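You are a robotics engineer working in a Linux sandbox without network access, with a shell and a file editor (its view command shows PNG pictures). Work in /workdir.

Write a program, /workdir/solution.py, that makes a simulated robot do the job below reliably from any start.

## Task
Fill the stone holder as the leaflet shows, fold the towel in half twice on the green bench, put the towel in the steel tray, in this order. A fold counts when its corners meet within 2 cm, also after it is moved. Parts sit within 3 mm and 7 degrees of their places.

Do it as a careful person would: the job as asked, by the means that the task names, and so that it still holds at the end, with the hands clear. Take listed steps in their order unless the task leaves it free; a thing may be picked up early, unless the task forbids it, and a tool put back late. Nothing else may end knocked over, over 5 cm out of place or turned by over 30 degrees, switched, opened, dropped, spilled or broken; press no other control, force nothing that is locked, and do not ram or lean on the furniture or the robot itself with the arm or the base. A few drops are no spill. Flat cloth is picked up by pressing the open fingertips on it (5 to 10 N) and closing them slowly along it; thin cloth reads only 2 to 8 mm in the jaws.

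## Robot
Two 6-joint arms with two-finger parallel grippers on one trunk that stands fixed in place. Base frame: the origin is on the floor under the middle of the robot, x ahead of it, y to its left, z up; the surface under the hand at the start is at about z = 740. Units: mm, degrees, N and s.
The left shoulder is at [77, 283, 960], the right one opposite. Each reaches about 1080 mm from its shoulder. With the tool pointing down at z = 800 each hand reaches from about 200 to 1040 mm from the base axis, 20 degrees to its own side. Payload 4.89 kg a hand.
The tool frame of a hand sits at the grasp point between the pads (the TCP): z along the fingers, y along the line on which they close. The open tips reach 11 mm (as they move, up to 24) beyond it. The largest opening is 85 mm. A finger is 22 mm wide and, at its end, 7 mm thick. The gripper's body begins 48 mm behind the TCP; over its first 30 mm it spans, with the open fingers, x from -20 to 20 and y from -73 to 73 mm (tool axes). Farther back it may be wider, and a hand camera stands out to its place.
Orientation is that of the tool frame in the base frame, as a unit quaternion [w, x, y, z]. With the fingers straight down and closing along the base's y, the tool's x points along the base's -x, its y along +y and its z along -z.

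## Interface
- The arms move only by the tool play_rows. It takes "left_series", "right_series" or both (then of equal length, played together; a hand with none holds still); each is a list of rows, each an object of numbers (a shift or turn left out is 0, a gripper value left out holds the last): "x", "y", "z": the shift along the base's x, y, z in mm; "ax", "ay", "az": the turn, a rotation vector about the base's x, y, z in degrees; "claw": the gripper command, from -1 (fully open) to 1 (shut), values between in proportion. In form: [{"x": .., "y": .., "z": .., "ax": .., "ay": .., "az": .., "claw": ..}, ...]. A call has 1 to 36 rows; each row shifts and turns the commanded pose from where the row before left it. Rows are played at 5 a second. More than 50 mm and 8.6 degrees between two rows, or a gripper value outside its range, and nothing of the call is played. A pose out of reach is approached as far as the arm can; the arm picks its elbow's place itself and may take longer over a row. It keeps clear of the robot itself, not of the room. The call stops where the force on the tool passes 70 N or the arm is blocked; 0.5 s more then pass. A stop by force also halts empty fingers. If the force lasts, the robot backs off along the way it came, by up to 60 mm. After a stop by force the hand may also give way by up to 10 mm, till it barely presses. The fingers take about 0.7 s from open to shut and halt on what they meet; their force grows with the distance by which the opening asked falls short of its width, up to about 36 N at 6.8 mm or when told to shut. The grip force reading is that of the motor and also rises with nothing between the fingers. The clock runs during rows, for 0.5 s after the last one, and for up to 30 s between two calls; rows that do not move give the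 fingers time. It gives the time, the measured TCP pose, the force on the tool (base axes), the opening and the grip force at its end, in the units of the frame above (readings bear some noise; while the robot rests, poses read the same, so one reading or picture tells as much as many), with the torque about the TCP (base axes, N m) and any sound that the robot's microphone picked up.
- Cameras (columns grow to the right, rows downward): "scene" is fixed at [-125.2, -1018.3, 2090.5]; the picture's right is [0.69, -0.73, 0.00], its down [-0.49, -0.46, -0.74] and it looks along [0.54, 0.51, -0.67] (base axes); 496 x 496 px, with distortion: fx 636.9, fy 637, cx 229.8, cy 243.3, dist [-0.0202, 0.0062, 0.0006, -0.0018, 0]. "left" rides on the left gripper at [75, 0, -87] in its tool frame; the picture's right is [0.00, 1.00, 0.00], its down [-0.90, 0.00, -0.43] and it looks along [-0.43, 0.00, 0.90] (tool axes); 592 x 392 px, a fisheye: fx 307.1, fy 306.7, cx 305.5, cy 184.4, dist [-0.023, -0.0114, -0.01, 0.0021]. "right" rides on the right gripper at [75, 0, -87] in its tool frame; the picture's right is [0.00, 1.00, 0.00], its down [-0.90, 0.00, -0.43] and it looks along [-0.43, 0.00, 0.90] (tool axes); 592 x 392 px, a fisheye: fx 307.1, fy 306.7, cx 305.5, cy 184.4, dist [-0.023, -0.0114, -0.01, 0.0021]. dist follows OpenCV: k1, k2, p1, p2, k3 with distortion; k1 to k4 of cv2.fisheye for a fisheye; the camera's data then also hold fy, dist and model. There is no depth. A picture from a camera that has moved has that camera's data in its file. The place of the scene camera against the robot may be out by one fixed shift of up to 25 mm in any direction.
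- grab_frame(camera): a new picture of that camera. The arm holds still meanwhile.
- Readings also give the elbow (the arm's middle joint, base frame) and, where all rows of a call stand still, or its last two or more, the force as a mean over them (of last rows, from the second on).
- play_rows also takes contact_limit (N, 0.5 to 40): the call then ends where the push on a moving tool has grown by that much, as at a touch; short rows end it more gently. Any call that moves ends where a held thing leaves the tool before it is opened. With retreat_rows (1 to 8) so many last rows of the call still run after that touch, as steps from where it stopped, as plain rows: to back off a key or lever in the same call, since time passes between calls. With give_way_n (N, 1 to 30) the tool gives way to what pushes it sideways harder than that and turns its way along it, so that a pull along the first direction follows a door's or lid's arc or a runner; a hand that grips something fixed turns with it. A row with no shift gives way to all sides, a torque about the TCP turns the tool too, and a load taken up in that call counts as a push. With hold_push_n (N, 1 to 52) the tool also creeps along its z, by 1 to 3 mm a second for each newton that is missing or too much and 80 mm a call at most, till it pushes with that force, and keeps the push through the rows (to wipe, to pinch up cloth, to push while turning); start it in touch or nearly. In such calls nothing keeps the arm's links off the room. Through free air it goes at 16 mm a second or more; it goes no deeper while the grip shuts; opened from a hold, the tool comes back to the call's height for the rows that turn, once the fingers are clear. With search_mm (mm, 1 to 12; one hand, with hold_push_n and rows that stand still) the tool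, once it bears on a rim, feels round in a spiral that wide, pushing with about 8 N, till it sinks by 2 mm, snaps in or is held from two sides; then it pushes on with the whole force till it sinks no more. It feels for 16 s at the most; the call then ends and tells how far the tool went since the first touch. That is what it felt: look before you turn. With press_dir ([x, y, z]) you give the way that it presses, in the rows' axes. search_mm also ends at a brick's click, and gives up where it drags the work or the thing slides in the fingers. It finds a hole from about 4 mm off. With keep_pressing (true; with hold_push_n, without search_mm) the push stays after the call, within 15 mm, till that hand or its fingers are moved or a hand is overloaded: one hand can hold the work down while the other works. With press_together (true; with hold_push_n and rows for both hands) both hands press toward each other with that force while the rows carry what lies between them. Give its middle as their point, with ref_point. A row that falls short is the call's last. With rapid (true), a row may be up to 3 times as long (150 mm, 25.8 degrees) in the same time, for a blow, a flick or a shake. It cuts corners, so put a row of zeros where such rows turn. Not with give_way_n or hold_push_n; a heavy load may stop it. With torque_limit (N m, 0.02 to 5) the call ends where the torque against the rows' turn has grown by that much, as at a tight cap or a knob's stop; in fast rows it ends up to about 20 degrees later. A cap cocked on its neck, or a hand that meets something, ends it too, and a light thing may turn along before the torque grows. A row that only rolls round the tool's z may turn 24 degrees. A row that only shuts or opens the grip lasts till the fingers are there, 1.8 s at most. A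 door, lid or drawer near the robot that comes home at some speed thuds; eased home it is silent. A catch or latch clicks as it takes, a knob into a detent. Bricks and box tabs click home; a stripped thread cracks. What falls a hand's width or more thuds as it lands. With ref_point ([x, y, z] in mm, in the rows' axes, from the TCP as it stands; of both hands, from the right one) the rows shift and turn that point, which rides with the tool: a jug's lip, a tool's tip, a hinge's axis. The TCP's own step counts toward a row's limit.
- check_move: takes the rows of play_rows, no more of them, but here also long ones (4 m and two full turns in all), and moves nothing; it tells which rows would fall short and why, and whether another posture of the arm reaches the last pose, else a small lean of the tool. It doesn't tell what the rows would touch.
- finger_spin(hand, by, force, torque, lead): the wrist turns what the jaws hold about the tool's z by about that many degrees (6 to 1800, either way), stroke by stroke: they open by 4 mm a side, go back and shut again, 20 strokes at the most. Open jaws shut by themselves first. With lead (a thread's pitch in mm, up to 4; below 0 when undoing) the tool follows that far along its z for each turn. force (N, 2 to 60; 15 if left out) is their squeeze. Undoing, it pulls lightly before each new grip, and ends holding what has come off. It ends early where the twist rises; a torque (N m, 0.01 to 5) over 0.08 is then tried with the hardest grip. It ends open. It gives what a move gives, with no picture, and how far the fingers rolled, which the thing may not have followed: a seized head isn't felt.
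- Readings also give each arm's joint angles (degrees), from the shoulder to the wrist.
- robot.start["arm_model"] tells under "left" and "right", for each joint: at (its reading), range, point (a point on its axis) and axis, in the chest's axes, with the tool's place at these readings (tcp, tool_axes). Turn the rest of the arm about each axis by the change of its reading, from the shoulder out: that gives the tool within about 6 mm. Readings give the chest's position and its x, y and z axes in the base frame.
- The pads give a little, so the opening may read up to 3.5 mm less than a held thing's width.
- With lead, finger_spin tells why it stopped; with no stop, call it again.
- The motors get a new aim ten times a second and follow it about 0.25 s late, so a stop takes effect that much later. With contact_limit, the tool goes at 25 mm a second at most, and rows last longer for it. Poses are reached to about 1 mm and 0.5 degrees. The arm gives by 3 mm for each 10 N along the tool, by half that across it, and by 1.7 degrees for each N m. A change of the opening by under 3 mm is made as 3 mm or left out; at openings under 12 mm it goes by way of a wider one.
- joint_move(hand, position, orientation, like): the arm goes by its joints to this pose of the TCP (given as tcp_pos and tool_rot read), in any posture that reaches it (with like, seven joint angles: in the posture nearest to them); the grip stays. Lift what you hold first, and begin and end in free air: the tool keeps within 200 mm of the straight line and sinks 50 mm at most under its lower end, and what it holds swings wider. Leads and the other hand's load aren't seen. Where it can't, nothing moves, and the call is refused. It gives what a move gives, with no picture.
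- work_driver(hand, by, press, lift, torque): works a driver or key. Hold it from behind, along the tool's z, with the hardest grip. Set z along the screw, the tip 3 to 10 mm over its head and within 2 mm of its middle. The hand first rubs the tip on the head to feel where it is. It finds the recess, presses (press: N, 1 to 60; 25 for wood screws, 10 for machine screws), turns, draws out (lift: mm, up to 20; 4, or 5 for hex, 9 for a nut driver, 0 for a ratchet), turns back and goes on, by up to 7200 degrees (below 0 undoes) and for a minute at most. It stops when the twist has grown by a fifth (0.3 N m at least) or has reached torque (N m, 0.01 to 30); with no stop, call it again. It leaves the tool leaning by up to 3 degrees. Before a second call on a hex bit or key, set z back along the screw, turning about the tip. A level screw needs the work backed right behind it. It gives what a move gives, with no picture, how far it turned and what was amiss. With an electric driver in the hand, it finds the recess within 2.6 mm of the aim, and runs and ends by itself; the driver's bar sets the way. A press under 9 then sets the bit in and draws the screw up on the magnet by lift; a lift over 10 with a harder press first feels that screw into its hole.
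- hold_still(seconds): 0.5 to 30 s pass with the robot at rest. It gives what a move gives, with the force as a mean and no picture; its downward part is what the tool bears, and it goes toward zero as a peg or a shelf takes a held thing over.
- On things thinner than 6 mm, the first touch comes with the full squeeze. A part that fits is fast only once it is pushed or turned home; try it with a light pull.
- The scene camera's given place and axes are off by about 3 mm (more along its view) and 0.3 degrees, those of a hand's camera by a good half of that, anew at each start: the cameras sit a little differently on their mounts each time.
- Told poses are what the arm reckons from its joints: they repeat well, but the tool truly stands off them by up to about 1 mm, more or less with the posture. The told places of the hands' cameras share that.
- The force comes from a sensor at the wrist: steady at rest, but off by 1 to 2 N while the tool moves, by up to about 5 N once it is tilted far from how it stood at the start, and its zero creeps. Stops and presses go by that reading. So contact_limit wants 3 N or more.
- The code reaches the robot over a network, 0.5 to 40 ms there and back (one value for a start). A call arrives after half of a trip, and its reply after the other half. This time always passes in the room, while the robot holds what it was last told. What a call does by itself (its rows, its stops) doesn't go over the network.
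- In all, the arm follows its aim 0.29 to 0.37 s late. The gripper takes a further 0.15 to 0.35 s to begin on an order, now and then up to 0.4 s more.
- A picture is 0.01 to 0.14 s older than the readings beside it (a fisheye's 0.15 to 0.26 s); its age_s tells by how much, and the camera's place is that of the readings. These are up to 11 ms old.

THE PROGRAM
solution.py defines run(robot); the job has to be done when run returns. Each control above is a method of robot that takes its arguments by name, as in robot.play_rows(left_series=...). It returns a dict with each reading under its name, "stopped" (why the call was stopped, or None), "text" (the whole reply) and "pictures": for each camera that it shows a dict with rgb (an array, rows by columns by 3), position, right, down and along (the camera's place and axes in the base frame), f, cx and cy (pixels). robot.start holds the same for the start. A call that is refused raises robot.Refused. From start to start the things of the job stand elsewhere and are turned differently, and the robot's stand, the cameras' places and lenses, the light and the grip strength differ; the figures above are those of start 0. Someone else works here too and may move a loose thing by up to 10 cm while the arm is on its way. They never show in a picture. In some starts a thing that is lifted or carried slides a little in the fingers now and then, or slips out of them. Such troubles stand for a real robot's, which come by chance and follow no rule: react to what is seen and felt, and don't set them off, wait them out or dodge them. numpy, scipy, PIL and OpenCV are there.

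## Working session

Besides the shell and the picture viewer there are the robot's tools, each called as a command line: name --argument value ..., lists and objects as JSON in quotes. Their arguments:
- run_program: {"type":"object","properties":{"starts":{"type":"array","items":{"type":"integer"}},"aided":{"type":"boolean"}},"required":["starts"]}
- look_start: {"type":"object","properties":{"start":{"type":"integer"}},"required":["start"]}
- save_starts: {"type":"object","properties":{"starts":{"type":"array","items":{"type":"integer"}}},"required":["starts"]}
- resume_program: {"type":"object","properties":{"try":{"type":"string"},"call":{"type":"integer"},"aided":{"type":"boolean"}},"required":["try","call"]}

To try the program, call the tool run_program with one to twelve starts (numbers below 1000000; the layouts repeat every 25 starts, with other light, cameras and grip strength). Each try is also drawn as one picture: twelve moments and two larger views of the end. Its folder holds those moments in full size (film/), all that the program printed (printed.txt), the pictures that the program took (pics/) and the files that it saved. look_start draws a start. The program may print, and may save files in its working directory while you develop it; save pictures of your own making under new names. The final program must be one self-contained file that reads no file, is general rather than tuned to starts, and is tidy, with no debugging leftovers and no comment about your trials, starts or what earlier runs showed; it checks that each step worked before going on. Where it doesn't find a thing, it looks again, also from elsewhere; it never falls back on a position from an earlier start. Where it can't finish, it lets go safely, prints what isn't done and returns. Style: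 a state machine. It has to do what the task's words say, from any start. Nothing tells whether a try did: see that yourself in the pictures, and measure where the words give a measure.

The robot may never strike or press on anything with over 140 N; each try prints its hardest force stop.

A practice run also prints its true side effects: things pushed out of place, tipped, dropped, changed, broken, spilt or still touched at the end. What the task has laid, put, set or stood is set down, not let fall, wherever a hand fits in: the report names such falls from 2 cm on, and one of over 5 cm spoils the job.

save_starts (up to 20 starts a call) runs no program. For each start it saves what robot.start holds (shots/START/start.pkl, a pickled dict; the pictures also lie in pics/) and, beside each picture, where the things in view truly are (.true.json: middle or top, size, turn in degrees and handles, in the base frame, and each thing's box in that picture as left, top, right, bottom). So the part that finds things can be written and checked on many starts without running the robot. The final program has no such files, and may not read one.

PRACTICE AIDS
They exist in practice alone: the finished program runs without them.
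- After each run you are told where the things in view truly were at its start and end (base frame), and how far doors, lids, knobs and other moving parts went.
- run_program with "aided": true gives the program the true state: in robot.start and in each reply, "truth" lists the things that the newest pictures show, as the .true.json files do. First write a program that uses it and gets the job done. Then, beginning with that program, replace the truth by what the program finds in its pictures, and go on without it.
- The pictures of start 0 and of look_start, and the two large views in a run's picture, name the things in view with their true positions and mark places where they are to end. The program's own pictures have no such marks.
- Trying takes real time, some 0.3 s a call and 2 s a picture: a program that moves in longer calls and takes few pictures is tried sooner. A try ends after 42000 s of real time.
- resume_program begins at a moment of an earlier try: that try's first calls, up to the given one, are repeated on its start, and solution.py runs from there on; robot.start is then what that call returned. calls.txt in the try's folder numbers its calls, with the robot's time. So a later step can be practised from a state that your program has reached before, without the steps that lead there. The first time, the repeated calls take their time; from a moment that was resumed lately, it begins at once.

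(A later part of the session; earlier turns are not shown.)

```bash
cd /workdir; cat runs/050_start421/log.txt | cut -c1-600
```

```text
FLY right hand would fall short: row 1, 2, 3 (row 1: the arm would meet the robot's body; short by 34.0 mm and 0.0 degrees; another posture of the arm reaches the last pose)
KEYS [stopped text right hand would fall short pictures]
phi -60 pitch 56 sign 1 -- 64 64 76 -- -- -- 64 64 76 -- --
phi -60 pitch 56 sign -1 -- -- -- -- -- -- -- -- -- -- -- --
phi -30 pitch 93 sign 1 -- 60 60 72 -- -- -- 60 60 72 -- --
phi -30 pitch 93 sign -1 -- -- -- -- -- -- -- -- -- -- -- --
phi 0 pitch 131 sign 1 -- 60 60 68 -- -- -- 60 60 68 -- --
phi 0 pitch 131 sign -1 -- -- -- -- -- -- -- -- -- -- -- --
phi 20 pitch 156 sign 1 -- 60 60 68 -- -- -- 60 60 68 -- --
phi 20 pitch 156 sign -1 -- -- -- -- -- -- -- -- -- -- -- --
phi 40 pitch 179 sign 1 -- 60 60 72 -- -- -- 60 60 72 -- --
phi 40 pitch 179 sign -1 -- -- -- -- -- -- -- -- -- -- -- --
phi 60 pitch 200 sign 1 -- 64 64 72 -- -- -- 64 64 72 -- --
phi 60 pitch 200 sign -1 -- -- -- -- -- -- -- -- -- -- -- --
phi 80 pitch 218 sign 1 72 64 64 72 -- -- 72 64 64 72 -- --
phi 80 pitch 218 sign -1 -- -- -- -- -- -- -- -- -- -- -- --
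phi 100 pitch 235 sign 1 64 64 64 76 -- 72 64 64 64 76 -- 72
phi 100 pitch 235 sign -1 -- -- -- -- -- -- -- -- -- -- -- --
```

```bash
cd /workdir && wc -l src/*.py
```

```text
  175 src/a_base.py
  144 src/b1_view.py
  274 src/b2_fit.py
  237 src/b3_parts.py
  107 src/c_arms.py
  281 src/d1_scene.py
   79 src/d2_towel.py
  146 src/e1_job.py
  239 src/e2_parts.py
  258 src/e3_towel.py
    2 src/z_run.py
 1942 total
```

```bash
cd /workdir && cat src/a_base.py src/c_arms.py
```

```text
"""Fill the stone holder, fold the towel twice and lay it in the steel tray.

The job runs as a state machine (class Job). Every state looks with the hand cameras, acts, checks
the outcome and names the state that follows. Units: mm, degrees, N; poses are in the base frame.
"""
import itertools
import math
from collections import Counter
from dataclasses import dataclass, replace
from functools import cache, cached_property

import cv2
import numpy as np
from scipy.ndimage import gaussian_filter1d, maximum_filter1d
from scipy.optimize import least_squares
from scipy.spatial import ConvexHull
from scipy.spatial.transform import Rotation

# ---------------------------------------------------------------- the things of the job

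BENCH = 740.0                                   # height of the bench top
HOLDER_TOP = 768.0
HOLDER_SIZE = (175.4, 274.2)
POCKET_DEPTH = 20.0
POCKET_PLAY = 2.0
TOWEL_SIZES = ((358.0, 313.0), (182.0, 319.0), (184.0, 163.0))   # flat, folded once and twice
TOWEL_RIDGES = 15.0                             # the open towel does not lie quite flat
CLOSED_CORNER = 138.5                           # bearing, in its own axes, of the folded towel's closed corner
OVERHANG = 18.5                                 # over the bench's edge: enough to grip, too little to droop
TRAY_SIDE = 235.0
TRAY_RIM = 762.0
CRUISE = 900.0                                  # an empty hand clears everything at this height
STAND_OFF = 100.0                               # from here a hand sees what it is about to take
POCKET_TRIES = (0.0, -1.0, 1.0, -2.0, 2.0)      # sideways shifts for one try after the other


@dataclass(frozen=True)
class Part:
    name: str
    colour: str
    length: float                               # along the pocket
    width: float                                # across it, between the jaws
    height: float
    pocket: tuple                               # middle of its pocket, in the holder's axes
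    round: bool = False

    @property
    def size(self):
        return np.array([self.length, self.width, self.height], float)


PARTS = (                                       # in the leaflet's order
    Part("coarse water stone", "blue", 150, 26, 50, (0.0, 110.25)),
    Part("medium water stone", "red", 140, 22, 50, (0.0, 62.25)),
    Part("fine water stone", "yellow", 130, 18, 50, (0.0, 18.25)),
    Part("leather strop", "brown", 150, 15, 46, (0.0, -23.7)),
    Part("long slip stone", "white", 75, 14, 44, (37.3, -63.75)),
    Part("short slip stone", "green", 50, 16, 44, (-50.0, -63.8)),
    Part("rubbing stone", "black", 34, 24, 55, (-58.0, -107.7)),
    Part("polishing bar", "pink", 26, 28, 60, (-1.7, -107.7)),
    Part("honing oil flask", "orange", 34, 34, 100, (56.3, -107.7), True),
)


class Trouble(Exception):
    """A step did not work as planned."""


# ---------------------------------------------------------------- geometry

SIDE = {"left": 1, "right": -1}
UP = np.array([0.0, 0.0, 1.0])


def heading(angle):
    """The level unit vector at this angle from the base's x."""
    return np.array([math.cos(math.radians(angle)), math.sin(math.radians(angle)), 0.0])


def bearing(vector):
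    return math.degrees(math.atan2(vector[1], vector[0]))


def wrap(angle, period=360.0):
    return (angle + period / 2) % period - period / 2


def at_height(point, z):
    return np.array([point[0], point[1], z], float)


def turn(vector):
    return Rotation.from_rotvec(vector, degrees=True).as_matrix()


def in_axes_of(place, points):
    """Points on the bench in the own axes of a thing at a place (x, y, turn)."""
    return (points[..., :2] - place[:2]) @ turn(place[2] * UP)[:2, :2]


def turn_between(start, end):
    return Rotation.from_matrix(end @ start.T).as_rotvec(degrees=True)


def square_to(z, y):
    """The axes with this z and, as near as can be, this y."""
    x = np.cross(y, z)
    x /= np.linalg.norm(x)
    return np.column_stack([x, np.cross(z, x), z])


def lean(toward, angle):
    """The turn that tips an upright tool's wrist toward a bearing."""
    return turn(angle * np.cross(UP, heading(toward)))


def down(camera, tilt=0.0):
    """Fingers down, the camera on the side of this bearing, the wrist tipped that way by tilt."""
    return lean(camera, tilt) @ np.column_stack([heading(camera), heading(camera - 90), -UP])


def tip_reach(opening):
    """How far the fingertips stand beyond the TCP."""
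    return float(np.interp(opening, [0, 17, 30, 43, 64, 85], [24.3, 24.2, 23.3, 21.8, 17.8, 11]))


def arm_foot(hand):
    return np.array([60.0, 420.0 * SIDE[hand], 960.0])


def posture(hand, position, axes):
    """The arm at a pose: its bearing, how far it is stretched, and the wrist's pitch and roll."""
    side, along = SIDE[hand], axes[:, 2]
    wrist = position - 242 * along - arm_foot(hand)
    swing = bearing(wrist) + side * math.degrees(math.asin(min(1, 134 / np.hypot(*wrist[:2]))))
    ahead, across = heading(swing), heading(swing + 90)
    link = np.cross(along, across)
    link /= np.linalg.norm(link)
    out, up = (wrist - 100 * link) @ ahead, (wrist - 100 * link)[2]
    span = math.hypot(out, up)
    elbow = math.acos(np.clip((span ** 2 - 425 ** 2 - 392 ** 2) / (2 * 425 * 392), -1, 1))
    shoulder = math.atan2(out, up) - math.atan2(392 * math.sin(elbow), 425 + 392 * math.cos(elbow))
    pitch = math.degrees(shoulder + elbow - math.atan2(link @ ahead, link[2])) + 90
    roll = math.degrees(math.atan2(along @ np.cross(link, axes[:, 0]), -link @ axes[:, 0]))
    return swing, span, pitch, roll


def room_to_spare(hand, position, axes):
    """How far a pose lies inside the arm's reach (mm) or its joints' ranges (degrees)."""
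    _, span, pitch, roll = posture(hand, position, axes)
    return min(817 - span, 2 * (273 - pitch), 2 * (175 - abs(roll)))


def turning(hand, start, end, shares):
    """The tool's axes at these shares of a way: it leans the short way while the wrist's last joint rolls evenly."""
    tipping = Rotation.align_vectors([end[1][:, 2]], [start[1][:, 2]])[0].as_rotvec(degrees=True)
    rolls, way = [posture(hand, *pose)[3] for pose in (start, end)], []
    for share in shares:
        axes = turn(share * tipping) @ start[1]
        roll = posture(hand, start[0] + share * (end[0] - start[0]), axes)[3]
        way.append(axes @ turn((roll - np.interp(share, [0, 1], rolls)) * UP))
    return np.array(way)


def within_reach(hand, tips, axes, spare=20):
    """The pose with the shut fingertips here, leaning toward the arm's foot as far as it must."""
    toward = bearing(arm_foot(hand) - tips)
    for angle in range(0, 46, 2):
        leaning = lean(toward, angle) @ axes
        position = tips - tip_reach(0) * leaning[:, 2]
        if room_to_spare(hand, position, leaning) >= spare:
            break
    return position, leaning


# ---------------------------------------------------------------- the arms

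class Arms:
    """Moves the hands to poses (position, axes) and takes their pictures."""

    def __init__(self, robot):
        self.robot = robot
        self.reading = robot.start
        self.aim = {hand: self.pose(hand) for hand in SIDE}
        self.mount = {hand: np.zeros(6) for hand in SIDE}
        self.rested = True

    def pose(self, hand):
        w, x, y, z = self.reading[hand + "_tool_rot"]
        return np.array(self.reading[hand + "_tcp_pos"]), Rotation.from_quat([x, y, z, w]).as_matrix()

    def opening(self, hand):
        return self.reading[hand + "_width"]

    @staticmethod
    def row(shift=(0, 0, 0), rotation=(0, 0, 0), opening=None):
        row = dict(zip(("x", "y", "z", "ax", "ay", "az"), map(float, (*shift, *rotation))))
        if opening is not None:
            row["claw"] = float(np.interp(opening, [0, 8.1, 20.7, 42.9, 64, 85], [1, .8, .5, 0, -.5, -1]))
        return row

    def play(self, rows, **options):
        """Play each hand's rows in one call; return why it was stopped, if it was."""
        series = {hand + "_series": some for hand, some in rows.items()}
        self.reading = self.robot.play_rows(**series, **options)
        self.rested = False
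        stopped = self.reading["stopped"]
        short = "out of reach" in self.reading["text"]
        for hand, some in rows.items():
            position, axes = self.aim[hand]
            for row in some:
                position = position + [row[k] for k in "xyz"]
                axes = turn([row[k] for k in ("ax", "ay", "az")]) @ axes
            astray = stopped or short or "hold_push_n" in options
            self.aim[hand] = self.pose(hand) if astray else (position, axes)
        log("play", {h: (self.pose(h)[0], self.opening(h), self.reading[h + "_contact_force"]) for h in rows}, len(some), options, (stopped or "")[:90], "SHORT" * short, self.reading["time"])  #DBG
        if short and not stopped:
            raise Trouble("a pose is out of the arm's reach")
        return stopped

    def follow(self, ways, step=45.0, swing=8.0, opening=None, **options):
        """Lead the hands together through their poses; return why they were stopped, if they were."""
        rows = {hand: [] for hand in ways}
        last = {hand: self.aim[hand] for hand in ways}
        for poses in zip(*ways.values()):
            legs = {hand: (pose[0] - last[hand][0], turn_between(last[hand][1], pose[1]))
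                    for hand, pose in zip(ways, poses)}
            last = dict(zip(ways, poses))
            count = math.ceil(max(max(np.linalg.norm(shift) / step, np.linalg.norm(rotation) / swing)
                                  for shift, rotation in legs.values()) - 1e-4)
            for hand, (shift, rotation) in legs.items():
                rows[hand] += [self.row(shift / count, rotation / count, opening) for _ in range(count)]
        for first in range(0, len(rows[hand]), 36):
            stopped = self.play({hand: some[first:first + 36] for hand, some in rows.items()}, **options)
            if stopped:
                return stopped
        return None

    def move(self, hand, *poses, **options):
        return self.follow({hand: poses}, **options)

    def fly(self, hand, pose, height=CRUISE, opening=None):
        """Up to the height, across and down."""
        start = self.aim[hand]
        rise, drop = (at_height(end[0], max(end[0][2], height)) for end in (start, pose))
        shares = np.linspace(0, 1, 4)
        across = zip(rise + shares[:, None] * (drop - rise), turning(hand, start, pose, shares))
        stopped = self.move(hand, *across, pose, opening=opening)
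        if stopped:
            raise Trouble(f"the {hand} hand was stopped on its way")

    def shifted(self, hand, shift):
        return self.aim[hand][0] + shift, self.aim[hand][1]

    def jaws(self, hands, *openings, **options):
        """Set the openings one after the other and give the fingers time."""
        rows = [self.row(opening=opening) for opening in openings] + [self.row()] * 2
        return self.play({hand: rows for hand in hands}, **options)

    def rest(self):
        if not self.rested:
            self.reading = self.robot.hold_still(seconds=0.5)
            self.rested = True

    def settle(self, hand, position, axes, within=0.3):
        """Bring the hand's reading, not just its aim, to the pose."""
        for _ in range(4):
            self.rest()
            here, held = self.pose(hand)
            shift, rotation = position - here, turn_between(held, axes)
            if np.linalg.norm(shift) < within and np.linalg.norm(rotation) < within * 0.7:
                break
            self.move(hand, (self.aim[hand][0] + shift, turn(rotation) @ self.aim[hand][1]), step=20)

    def look(self, hand):
        self.rest()
        picture = self.robot.grab_frame(camera=hand)
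        self.truth = picture.get("truth")  #DBG
        note_view(hand, self.pose(hand), self.opening(hand), self.truth, self.mount[hand])  #DBG
        return View(picture["pictures"][hand], self.pose(hand), self.opening(hand), self.mount[hand])
```

```bash
cd /workdir && cat src/e1_job.py src/e2_parts.py
```

```text
# ---------------------------------------------------------------- the job

OTHER = {"left": "right", "right": "left"}
PARKED = {hand: (np.array([540.0, 560.0 * side, 1030.0]), down(180)) for hand, side in SIDE.items()}
OVERVIEW = {"right": ((640, -180), (640, -440), (830, -440), (830, -180)),
            "left": ((800, 80), (640, 80), (640, 300), (830, 300), (830, 520), (640, 520))}
HOLDER_VIEWS = {                                # the fingertips' place from the holder, camera side, tilt
    "right": (((-14, 0, 907), 180, 15), ((-43, 30, 878), 100, 25), ((-43, 0, 846), 180, 5),
              ((-43, -30, 878), 260, 25), ((-66, 0, 840), 180, 35)),
    "left": (((-110, 190, 905), 180, 15), ((-60, 180, 878), 120, 25), ((-130, 110, 878), 150, 25)),
}
ELSEWHERE = np.array([[0, 0, 0], [-35, 40, 25], [25, -45, -30], [-50, -30, -20]], float)
PATIENCE = 8                                    # how often a state may be entered for one thing


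class Job:
    """The state machine. A state is a method that returns the next state; Trouble leads to recover.

    find_holder -> find_things -> next_part
    next_part -> seek_part -> next_part
    next_part -> plan_grasp -> (make_room ->) approach -> grip -> carry
    carry -> insert -> check_seat -> next_part
    carry -> set_down -> next_part
    next_part -> check_holder -> see_towel
    see_towel -> first_fold | turn_strip | second_fold | line_up -> see_towel
    line_up -> draw_in -> check_tray -> finish
    """

    def __init__(self, robot):
        self.arms, self.scene = Arms(robot), Scene()
        self.setbacks = (Trouble, robot.Refused, np.linalg.LinAlgError)
        self.visits = Counter()
        self.seated = []
        self.part = self.grasp = self.target = None
        self.holding = False
        self.drift = 0.0                        # how far to the left the pockets have proved to lie
        self.folds = self.folds_seen = 0        # the folds that were made, and those that pictures bore out
        self.misses = 0                         # how often in a row the towel was not recognised
        self.corners = None                     # of the towel, while it lies as it was last seen
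        self.views = []                         # the pictures on which the work in hand rests
        self.on_cloth = []                      # the hands that touch or hold the towel
        self.resume = self.find_holder

    def run(self):
        state = self.resume
        while state:
            self.visits[state, self.part] += 1
            stuck = self.visits[state, self.part] > PATIENCE and state not in (self.next_part, self.see_towel)
            if stuck or self.misses > 2:
                state = self.give_up
            TAG[0] = f"{state.__name__} {self.part and self.part.colour}"; log("STATE", TAG[0])  #DBG
            try:
                state = state()
            except self.setbacks as setback:
                print(f"{state.__name__}: {setback}")
                log("SETBACK", setback)  #DBG
                state = None if state == self.give_up else self.recover

    def tries(self, state):
        """How often the state was entered before, for the thing at hand."""
        return self.visits[state, self.part] - 1

    def recover(self):
        """Get the hands free and clear, then take the work up again where it can be judged anew."""
        if self.holding and self.has_hold():
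            return self.put_aside
        self.let_go()
        self.lay_cloth_down()
        return self.resume

    def give_up(self):
        """Tell what is not done, put down what is held and get the hands clear."""
        missing = [f"the {part.name} into the holder" for part in PARTS if part not in self.seated]
        missing += ["the towel's first fold", "the towel's second fold"][self.folds_seen:] + ["the towel into the tray"]
        print("Not done:", ", ".join(missing))
        if self.holding and self.has_hold():
            self.arms.move(self.grasp.hand, self.arms.shifted(self.grasp.hand, -200 * UP), contact_limit=5)
        self.let_go()
        self.lay_cloth_down()
        self.park(*SIDE)

    # ------------------------------------------------------------ looking round

    def fly(self, hand, pose, opening=None):
        """Bring a hand to a pose, over everything, with the other hand out of the way."""
        self.park(OTHER[hand])
        self.arms.fly(hand, pose, self.scene.cruise(), opening)

    def park(self, *hands):
        for hand in hands:
            if np.linalg.norm(self.arms.aim[hand][0] - PARKED[hand][0]) > 5:
                self.arms.fly(hand, PARKED[hand], self.scene.cruise())

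    def look_from(self, hand, tips, camera=180, tilt=0):
        self.fly(hand, within_reach(hand, np.array(tips, float), down(camera, tilt)), opening=85)
        return self.arms.look(hand)

    def overview(self, hand, attempt):
        return [self.look_from(hand, at_height(xy, 1005) + ELSEWHERE[attempt % 4], tilt=6 * (xy[0] > 700))
                for xy in OVERVIEW[hand]]

    def find_holder(self):
        """Find the holder, and learn on its sharp rims how each hand's camera sits."""
        attempt = self.tries(self.find_holder)
        self.views = self.overview("right", attempt)
        holder = match_holder(self.views, (700, -650), (1150, 100))
        if holder is None:
            raise Trouble("the stone holder is not in sight")
        for hand, known_to in (("right", (5, 5, 2)), ("left", (0.5, 0.5, 0.1))):
            origin = at_height(holder, 0) + ELSEWHERE[attempt % 4] * [0.4, 0.4, 0]
            close = [self.look_from(hand, origin + tips, *aim) for tips, *aim in HOLDER_VIEWS[hand]]
            measured, self.arms.mount[hand], rating = measure_holder(close, holder, known_to)
            if rating < LIKELY:
                raise Trouble(f"the {hand} camera does not show the holder's rims well enough")
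            holder = measured if hand == "right" else holder
        for view in self.views:
            view.remount(self.arms.mount["right"])
        self.scene.holder = holder
        self.resume = self.find_things
        return self.find_things

    def find_things(self):
        """Find the bench's edges, the towel, the tray and the parts."""
        attempt, scene = self.tries(self.find_things), self.scene
        views = (self.overview("right", attempt) if attempt else self.views) + self.overview("left", attempt)
        scene.front, *scene.sides = find_bench(views, scene.holder[:2] - (420, 370), scene.holder[:2] + (100, 1050))
        plan = Plan((scene.front, scene.holder[1]), (scene.front + 560, scene.sides[1]))
        scene.towel = find_patch(plan, bare_bench(views, plan.xy), TOWEL_SIZES[0], range(-16, 17, 2))
        scene.tray = find_tray(views, plan)
        log("things", scene.front, scene.sides, scene.towel, scene.tray)  #DBG
        if scene.towel is None or scene.tray is None:
            raise Trouble("the towel or the tray is not in sight")
        for part in PARTS:
            if not self.found_seated(part, views):
                self.note_part(part, views, scene.work_area())
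        self.resume = self.next_part
        return self.next_part

    def note_part(self, part, views, plan):
        """Search the pictures for a part and enter it in the scene; tell whether it is there."""
        self.scene.poses.pop(part, None)
        pose = search_part(part, views, plan, self.scene.part_boxes())
        log("noted", part.colour, pose and (pose[0], pose[1][2], bearing(pose[1][:, 0])))  #DBG
        if pose is not None:
            self.scene.poses[part] = pose
        return pose is not None
    # ------------------------------------------------------------ filling the holder

    def next_part(self):
        self.part = next((part for part in PARTS if part not in self.seated), None)
        if self.part is None:
            return self.check_holder
        return self.plan_grasp if self.part in self.scene.poses else self.seek_part

    def seek_part(self):
        """The part is not where it was thought to be: look near there, then everywhere."""
        if not self.find_again(self.part, self.tries(self.seek_part)):
            raise Trouble(f"the {self.part.name} is not in sight")
        self.resume = self.next_part
        return self.next_part

    def find_again(self, part, attempt):
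        if part in self.scene.poses:
            place = at_height(self.scene.poses[part][0], 965) + ELSEWHERE[attempt % 4]
            hand = "left" if place[1] > self.scene.holder[1] + 340 else "right"
            views = [self.look_from(hand, place + (x, y, 0)) for x, y in ((-70, -90), (-70, 90), (30, 0))]
            if self.found_seated(part, views) or self.note_part(part, views, self.scene.work_area(place, 200)):
                return True
        views = self.overview("right", attempt) + self.overview("left", attempt)
        return self.found_seated(part, views) or self.note_part(part, views, self.scene.work_area())

    def found_seated(self, part, views):
        """Whether the pictures show the part home in its pocket; if so, it is booked as done."""
        seat = self.scene.seat(part)
        if seat_fit(part, seat, nearest_views(views, seat[0] + 25 * UP), self.scene.part_boxes(part)) > 4:
            return False
        self.scene.poses[part] = seat
        self.seated += [part] * (part not in self.seated)
        return True

    def plan_grasp(self):
        """Take the part straight to its pocket if that can be done, else to a better place on the bench."""
        self.resume = self.seek_part
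        self.grasp, self.target = self.scene.pocket_grasp(self.part, self.scene.poses[self.part]), None
        if self.grasp is None:
            self.grasp, self.target = self.scene.detour(self.part)
        log("plan", self.grasp and (self.grasp.hand, self.grasp.opening, self.grasp.face), self.target and (self.target[0], self.target[1][2]))  #DBG
        return self.approach if self.grasp else self.make_room

    def make_room(self):
        """The fingers do not fit round the part: set the nearest neighbour that can be taken aside."""
        scene, hemmed_in = self.scene, self.part
        gaps = {other: beside(scene.poses[hemmed_in][0], upright_box(other, pose))
                for other, pose in scene.poses.items() if other not in (hemmed_in, *self.seated)}
        for other in sorted((other for other in gaps if gaps[other] < 100), key=gaps.get):
            for grasp in itertools.islice(scene.grasps("right", other, scene.poses[other], False), 20):
                target = scene.place_aside(other, grasp, hemmed_in)
                if target:
                    self.part, self.grasp, self.target = other, grasp, target
                    return self.approach
        raise Trouble(f"there is no room to take the {hemmed_in.name}")

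    def approach(self):
        """Stop short of the part, and see that it and its neighbours still stand where they stood."""
        part, grasp, scene = self.part, self.grasp, self.scene
        position, axes = tool_at(scene.poses[part], grasp.hold)
        self.fly(grasp.hand, (position + STAND_OFF * grasp.way_out(scene.poses[part]), axes), grasp.opening)
        self.views = [self.arms.look(grasp.hand)]
        self.confirm_part()
        for other in set(scene.poses) - {part, *self.seated}:
            if self.visits["moved", part, other] == 0 and has_gone(other, scene, self.views[0]):
                self.visits["moved", part, other] += 1
                self.find_again(other, 0)
                return self.next_part
        return self.grip

    def confirm_part(self):
        """Refine the part's pose in the latest pictures; the last one alone must show that it has not been moved."""
        part, before, others = self.part, self.scene.poses[self.part], self.scene.part_boxes(self.part)
        spread = RESTING if np.abs(before[1][2]).max() > 0.998 else (3, 3, 3, 3, 3, 3)
        pose, rating = Sighting(part, self.views, others).fit(before, spread)
        last, _ = Sighting(part, self.views[-1:], others).fit(pose, LENGTHWISE, upright_box(part, pose)[1])
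        log("confirm", rating, pose[0] - before[0], turn_between(before[1], pose[1]), "last", last[0] - pose[0], true_error(self, pose))  #DBG
        if rating < LIKELY or np.linalg.norm(pose[0] - before[0]) > 12 or np.linalg.norm(last[0] - pose[0]) > 8:
            raise Trouble(f"the {part.name} is not where it was")
        self.scene.poses[part] = settled(part, pose)

    def grip(self):
        """Go astride the part, look once more and close the jaws."""
        arms, part, grasp, hand = self.arms, self.part, self.grasp, self.grasp.hand
        position, axes = tool_at(self.scene.poses[part], grasp.hold)
        if arms.move(hand, (position, axes), contact_limit=6):
            raise Trouble(f"the fingers met something beside the {part.name}")
        self.views.append(arms.look(hand))
        self.confirm_part()
        arms.jaws([hand], 0)
        arms.rest()
        self.grasp = grasp.closed_on(self.scene.poses[part], arms.pose(hand))
        log("grip", arms.opening(hand), self.grasp.hold[0] - grasp.hold[0])  #DBG
        other_way = abs(arms.opening(hand) - part.length) < abs(arms.opening(hand) - part.width)
        if grasp.width in (part.length, part.width) and other_way != (grasp.width == part.length) and not part.round:
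            self.scene.poses[part] = self.scene.poses[part][0], self.scene.poses[part][1] @ turn(90 * UP)
            self.let_go()
            return self.next_part
        if not self.has_hold():
            raise Trouble(f"the jaws did not close on the {part.name}'s sides")
        self.holding = True
        return self.carry

    def has_hold(self):
        return -3.5 < self.arms.opening(self.grasp.hand) - self.grasp.width < 2

    def carry(self):
        """Take the part low and gently over the bench to above its pocket or its new place."""
        arms, part, hand = self.arms, self.part, self.grasp.hand
        goal = self.target or self.scene.seat(part, self.grasp, POCKET_DEPTH)
        way = self.scene.low_way(part, self.grasp, arms.aim[hand], tool_at(goal, self.grasp.hold))
        stopped = arms.move(hand, *way, step=20, contact_limit=15)
        self.scene.poses[part] = part_at(arms.pose(hand), self.grasp.hold)
        if stopped or not self.has_hold():
            raise Trouble(f"the {part.name} slipped or met something")
        slid = self.measure_hold()
        if self.target:
            return self.set_down
        return self.put_aside if slid > 8 else self.insert

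    def measure_hold(self):
        """See whether the part has slid between the fingers, allow for that and return how far."""
        view = self.arms.look(self.grasp.hand)
        sighting, (middle, axes) = Sighting(self.part, [view]), part_at(view.tool, self.grasp.hold)
        pose, rating = sighting.fit((middle, axes), SLID_DOWN)
        drop = middle[2] - pose[0][2]
        slide = -drop * UP * (rating > LIKELY and drop > 2.5)
        log("hold", rating, drop, true_error(self, (middle, axes)))  #DBG
        if rating < LIKELY or drop > 8:
            pads = square_to(UP, view.tool[1][:, 1])
            pose, rating = sighting.fit((middle - 8 * UP, axes), SLID_ANYHOW, pads, view.tool[0])
            if rating > LIKELY and np.linalg.norm(pose[0] - middle) > 10:
                slide = pose[0] - middle
            log("slid", rating, pose[0] - middle)  #DBG
        self.grasp = replace(self.grasp, hold=held_as((middle + slide, axes), view.tool))
        return np.linalg.norm(slide)

    def lower(self, pose, by, limit=5):
        """From where the part is in this pose, feel down for up to so far; return how far it went."""
        hand = self.grasp.hand
        position, axes = tool_at(pose, self.grasp.hold)
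        self.arms.move(hand, (position - by * UP, axes), step=2, contact_limit=limit)
        return position[2] - self.arms.pose(hand)[0][2]

    def set_down(self):
        arms, hand = self.arms, self.grasp.hand
        if self.lower(self.target, 20) > 19 or not self.has_hold():
            raise Trouble(f"the {self.part.name} did not come to stand")
        self.scene.poses[self.part] = self.target
        self.let_go()
        return self.next_part

    def put_aside(self):
        """Leave the held part on a free place of the bench, to take it anew."""
        self.measure_hold()
        self.scene.poses[self.part] = part_at(self.arms.pose(self.grasp.hand), self.grasp.hold)
        self.target = self.scene.place_aside(self.part, self.grasp)
        if self.target is None:
            raise Trouble(f"there is no room to leave the {self.part.name}")
        return self.carry

    def let_go(self):
        """Open the jaws no wider than they came, and leave the way they came."""
        arms, grasp = self.arms, self.grasp
        self.holding, self.grasp = False, None
        if grasp:
            way = grasp.way_out(part_at(arms.aim[grasp.hand], grasp.hold))
            arms.jaws([grasp.hand], grasp.opening)
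            arms.move(grasp.hand, arms.shifted(grasp.hand, STAND_OFF * way), step=25)

    def insert(self):
        """Lower the part into its pocket until it stands on the pocket's floor."""
        arms, part, hand = self.arms, self.part, self.grasp.hand
        position, axes = self.scene.seat(part, self.grasp, POCKET_DEPTH)
        on_rim = position + self.drift * heading(self.scene.holder[2] + 90), axes
        if part.length > 60:
            on_rim = self.lead_in(on_rim)
        else:
            arms.settle(hand, *tool_at((on_rim[0] + 7 * UP, axes), self.grasp.hold))
        depth = self.lower(on_rim, POCKET_DEPTH + 5, limit=7)
        if depth < POCKET_DEPTH - 7 and part.length <= 60:
            arms.play({hand: [arms.row()] * 4}, hold_push_n=10, search_mm=3, press_dir=[0, 0, -1])
            depth = tool_at(on_rim, self.grasp.hold)[0][2] - arms.pose(hand)[0][2]
            log("searched", arms.reading["text"][-200:])  #DBG
        log("insert", depth, arms.reading[hand + "_moment"])  #DBG
        if depth < POCKET_DEPTH - 7 or not self.has_hold():
            raise Trouble(f"the {part.name} did not go into its pocket")
        self.grasp = replace(self.grasp, opening=part.width + 9)
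        self.scene.poses[part] = self.scene.seat(part)
        self.let_go()
        return self.check_seat

    def lead_in(self, on_rim):
        """Dip a long part's near end into the pocket, draw it to the pocket's end and level it there.

        Returns the pose on the rim over the place where it now hangs.
        """
        arms, part, hand, hold = self.arms, self.part, self.grasp.hand, self.grasp.hold
        frame = turn(self.scene.holder[2] * UP)
        heel = on_rim[0] - frame @ [part.length / 2, 0, part.height / 2]
        slope = math.degrees(math.asin(16 / part.length))

        def tool(*heel_at, pitch=slope):
            tipped = turn(-pitch * frame[:, 1])
            return tool_at((heel + frame @ heel_at + tipped @ (on_rim[0] - heel), tipped @ on_rim[1]), hold)

        arms.move(hand, tool(4, 0, 14))
        for aside in np.roll(POCKET_TRIES, -self.tries(self.insert)):
            arms.move(hand, tool(4, aside, 6))
            arms.settle(hand, *tool(4, aside, 6))
            if not arms.move(hand, tool(4, aside, -6), step=1.5, contact_limit=3):
                break
        else:
            raise Trouble(f"the {part.name} met the pocket's rim")
        for _ in range(2):                      # a touch that comes early may have been the pocket's side
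            if not arms.move(hand, tool(-5, aside, -6), step=0.4, contact_limit=3):
                raise Trouble(f"the {part.name} did not find the pocket's end")
            inset = 0.8 + (arms.pose(hand)[0] - tool(0, aside, -6)[0]) @ frame[:, 0]
            if inset < 1.4:
                break
        self.drift += 0.6 * aside
        log("lead", inset, aside, self.drift)  #DBG
        arms.move(hand, *[tool(inset, aside, -6, pitch=pitch) for pitch in np.linspace(slope, 0, 6)], contact_limit=8)
        return on_rim[0] + frame @ [inset, aside, 0], on_rim[1]

    def check_seat(self):
        return self.next_part if self.found_seated(self.part, [self.arms.look("right")]) else self.seek_part

    def check_holder(self):
        """See all the parts in their pockets before going on."""
        attempt = self.tries(self.check_holder)
        place = at_height(self.scene.holder, 930) + ELSEWHERE[attempt % 4]
        views = [self.look_from("right", place + (-40, y, 0), tilt=8) for y in (-110, 0, 110)]
        self.seated = []
        if all([self.found_seated(part, views) for part in PARTS]):
            return self.see_towel
        self.resume = self.next_part
        self.part = next(part for part in PARTS if part not in self.seated)
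        return self.seek_part
```

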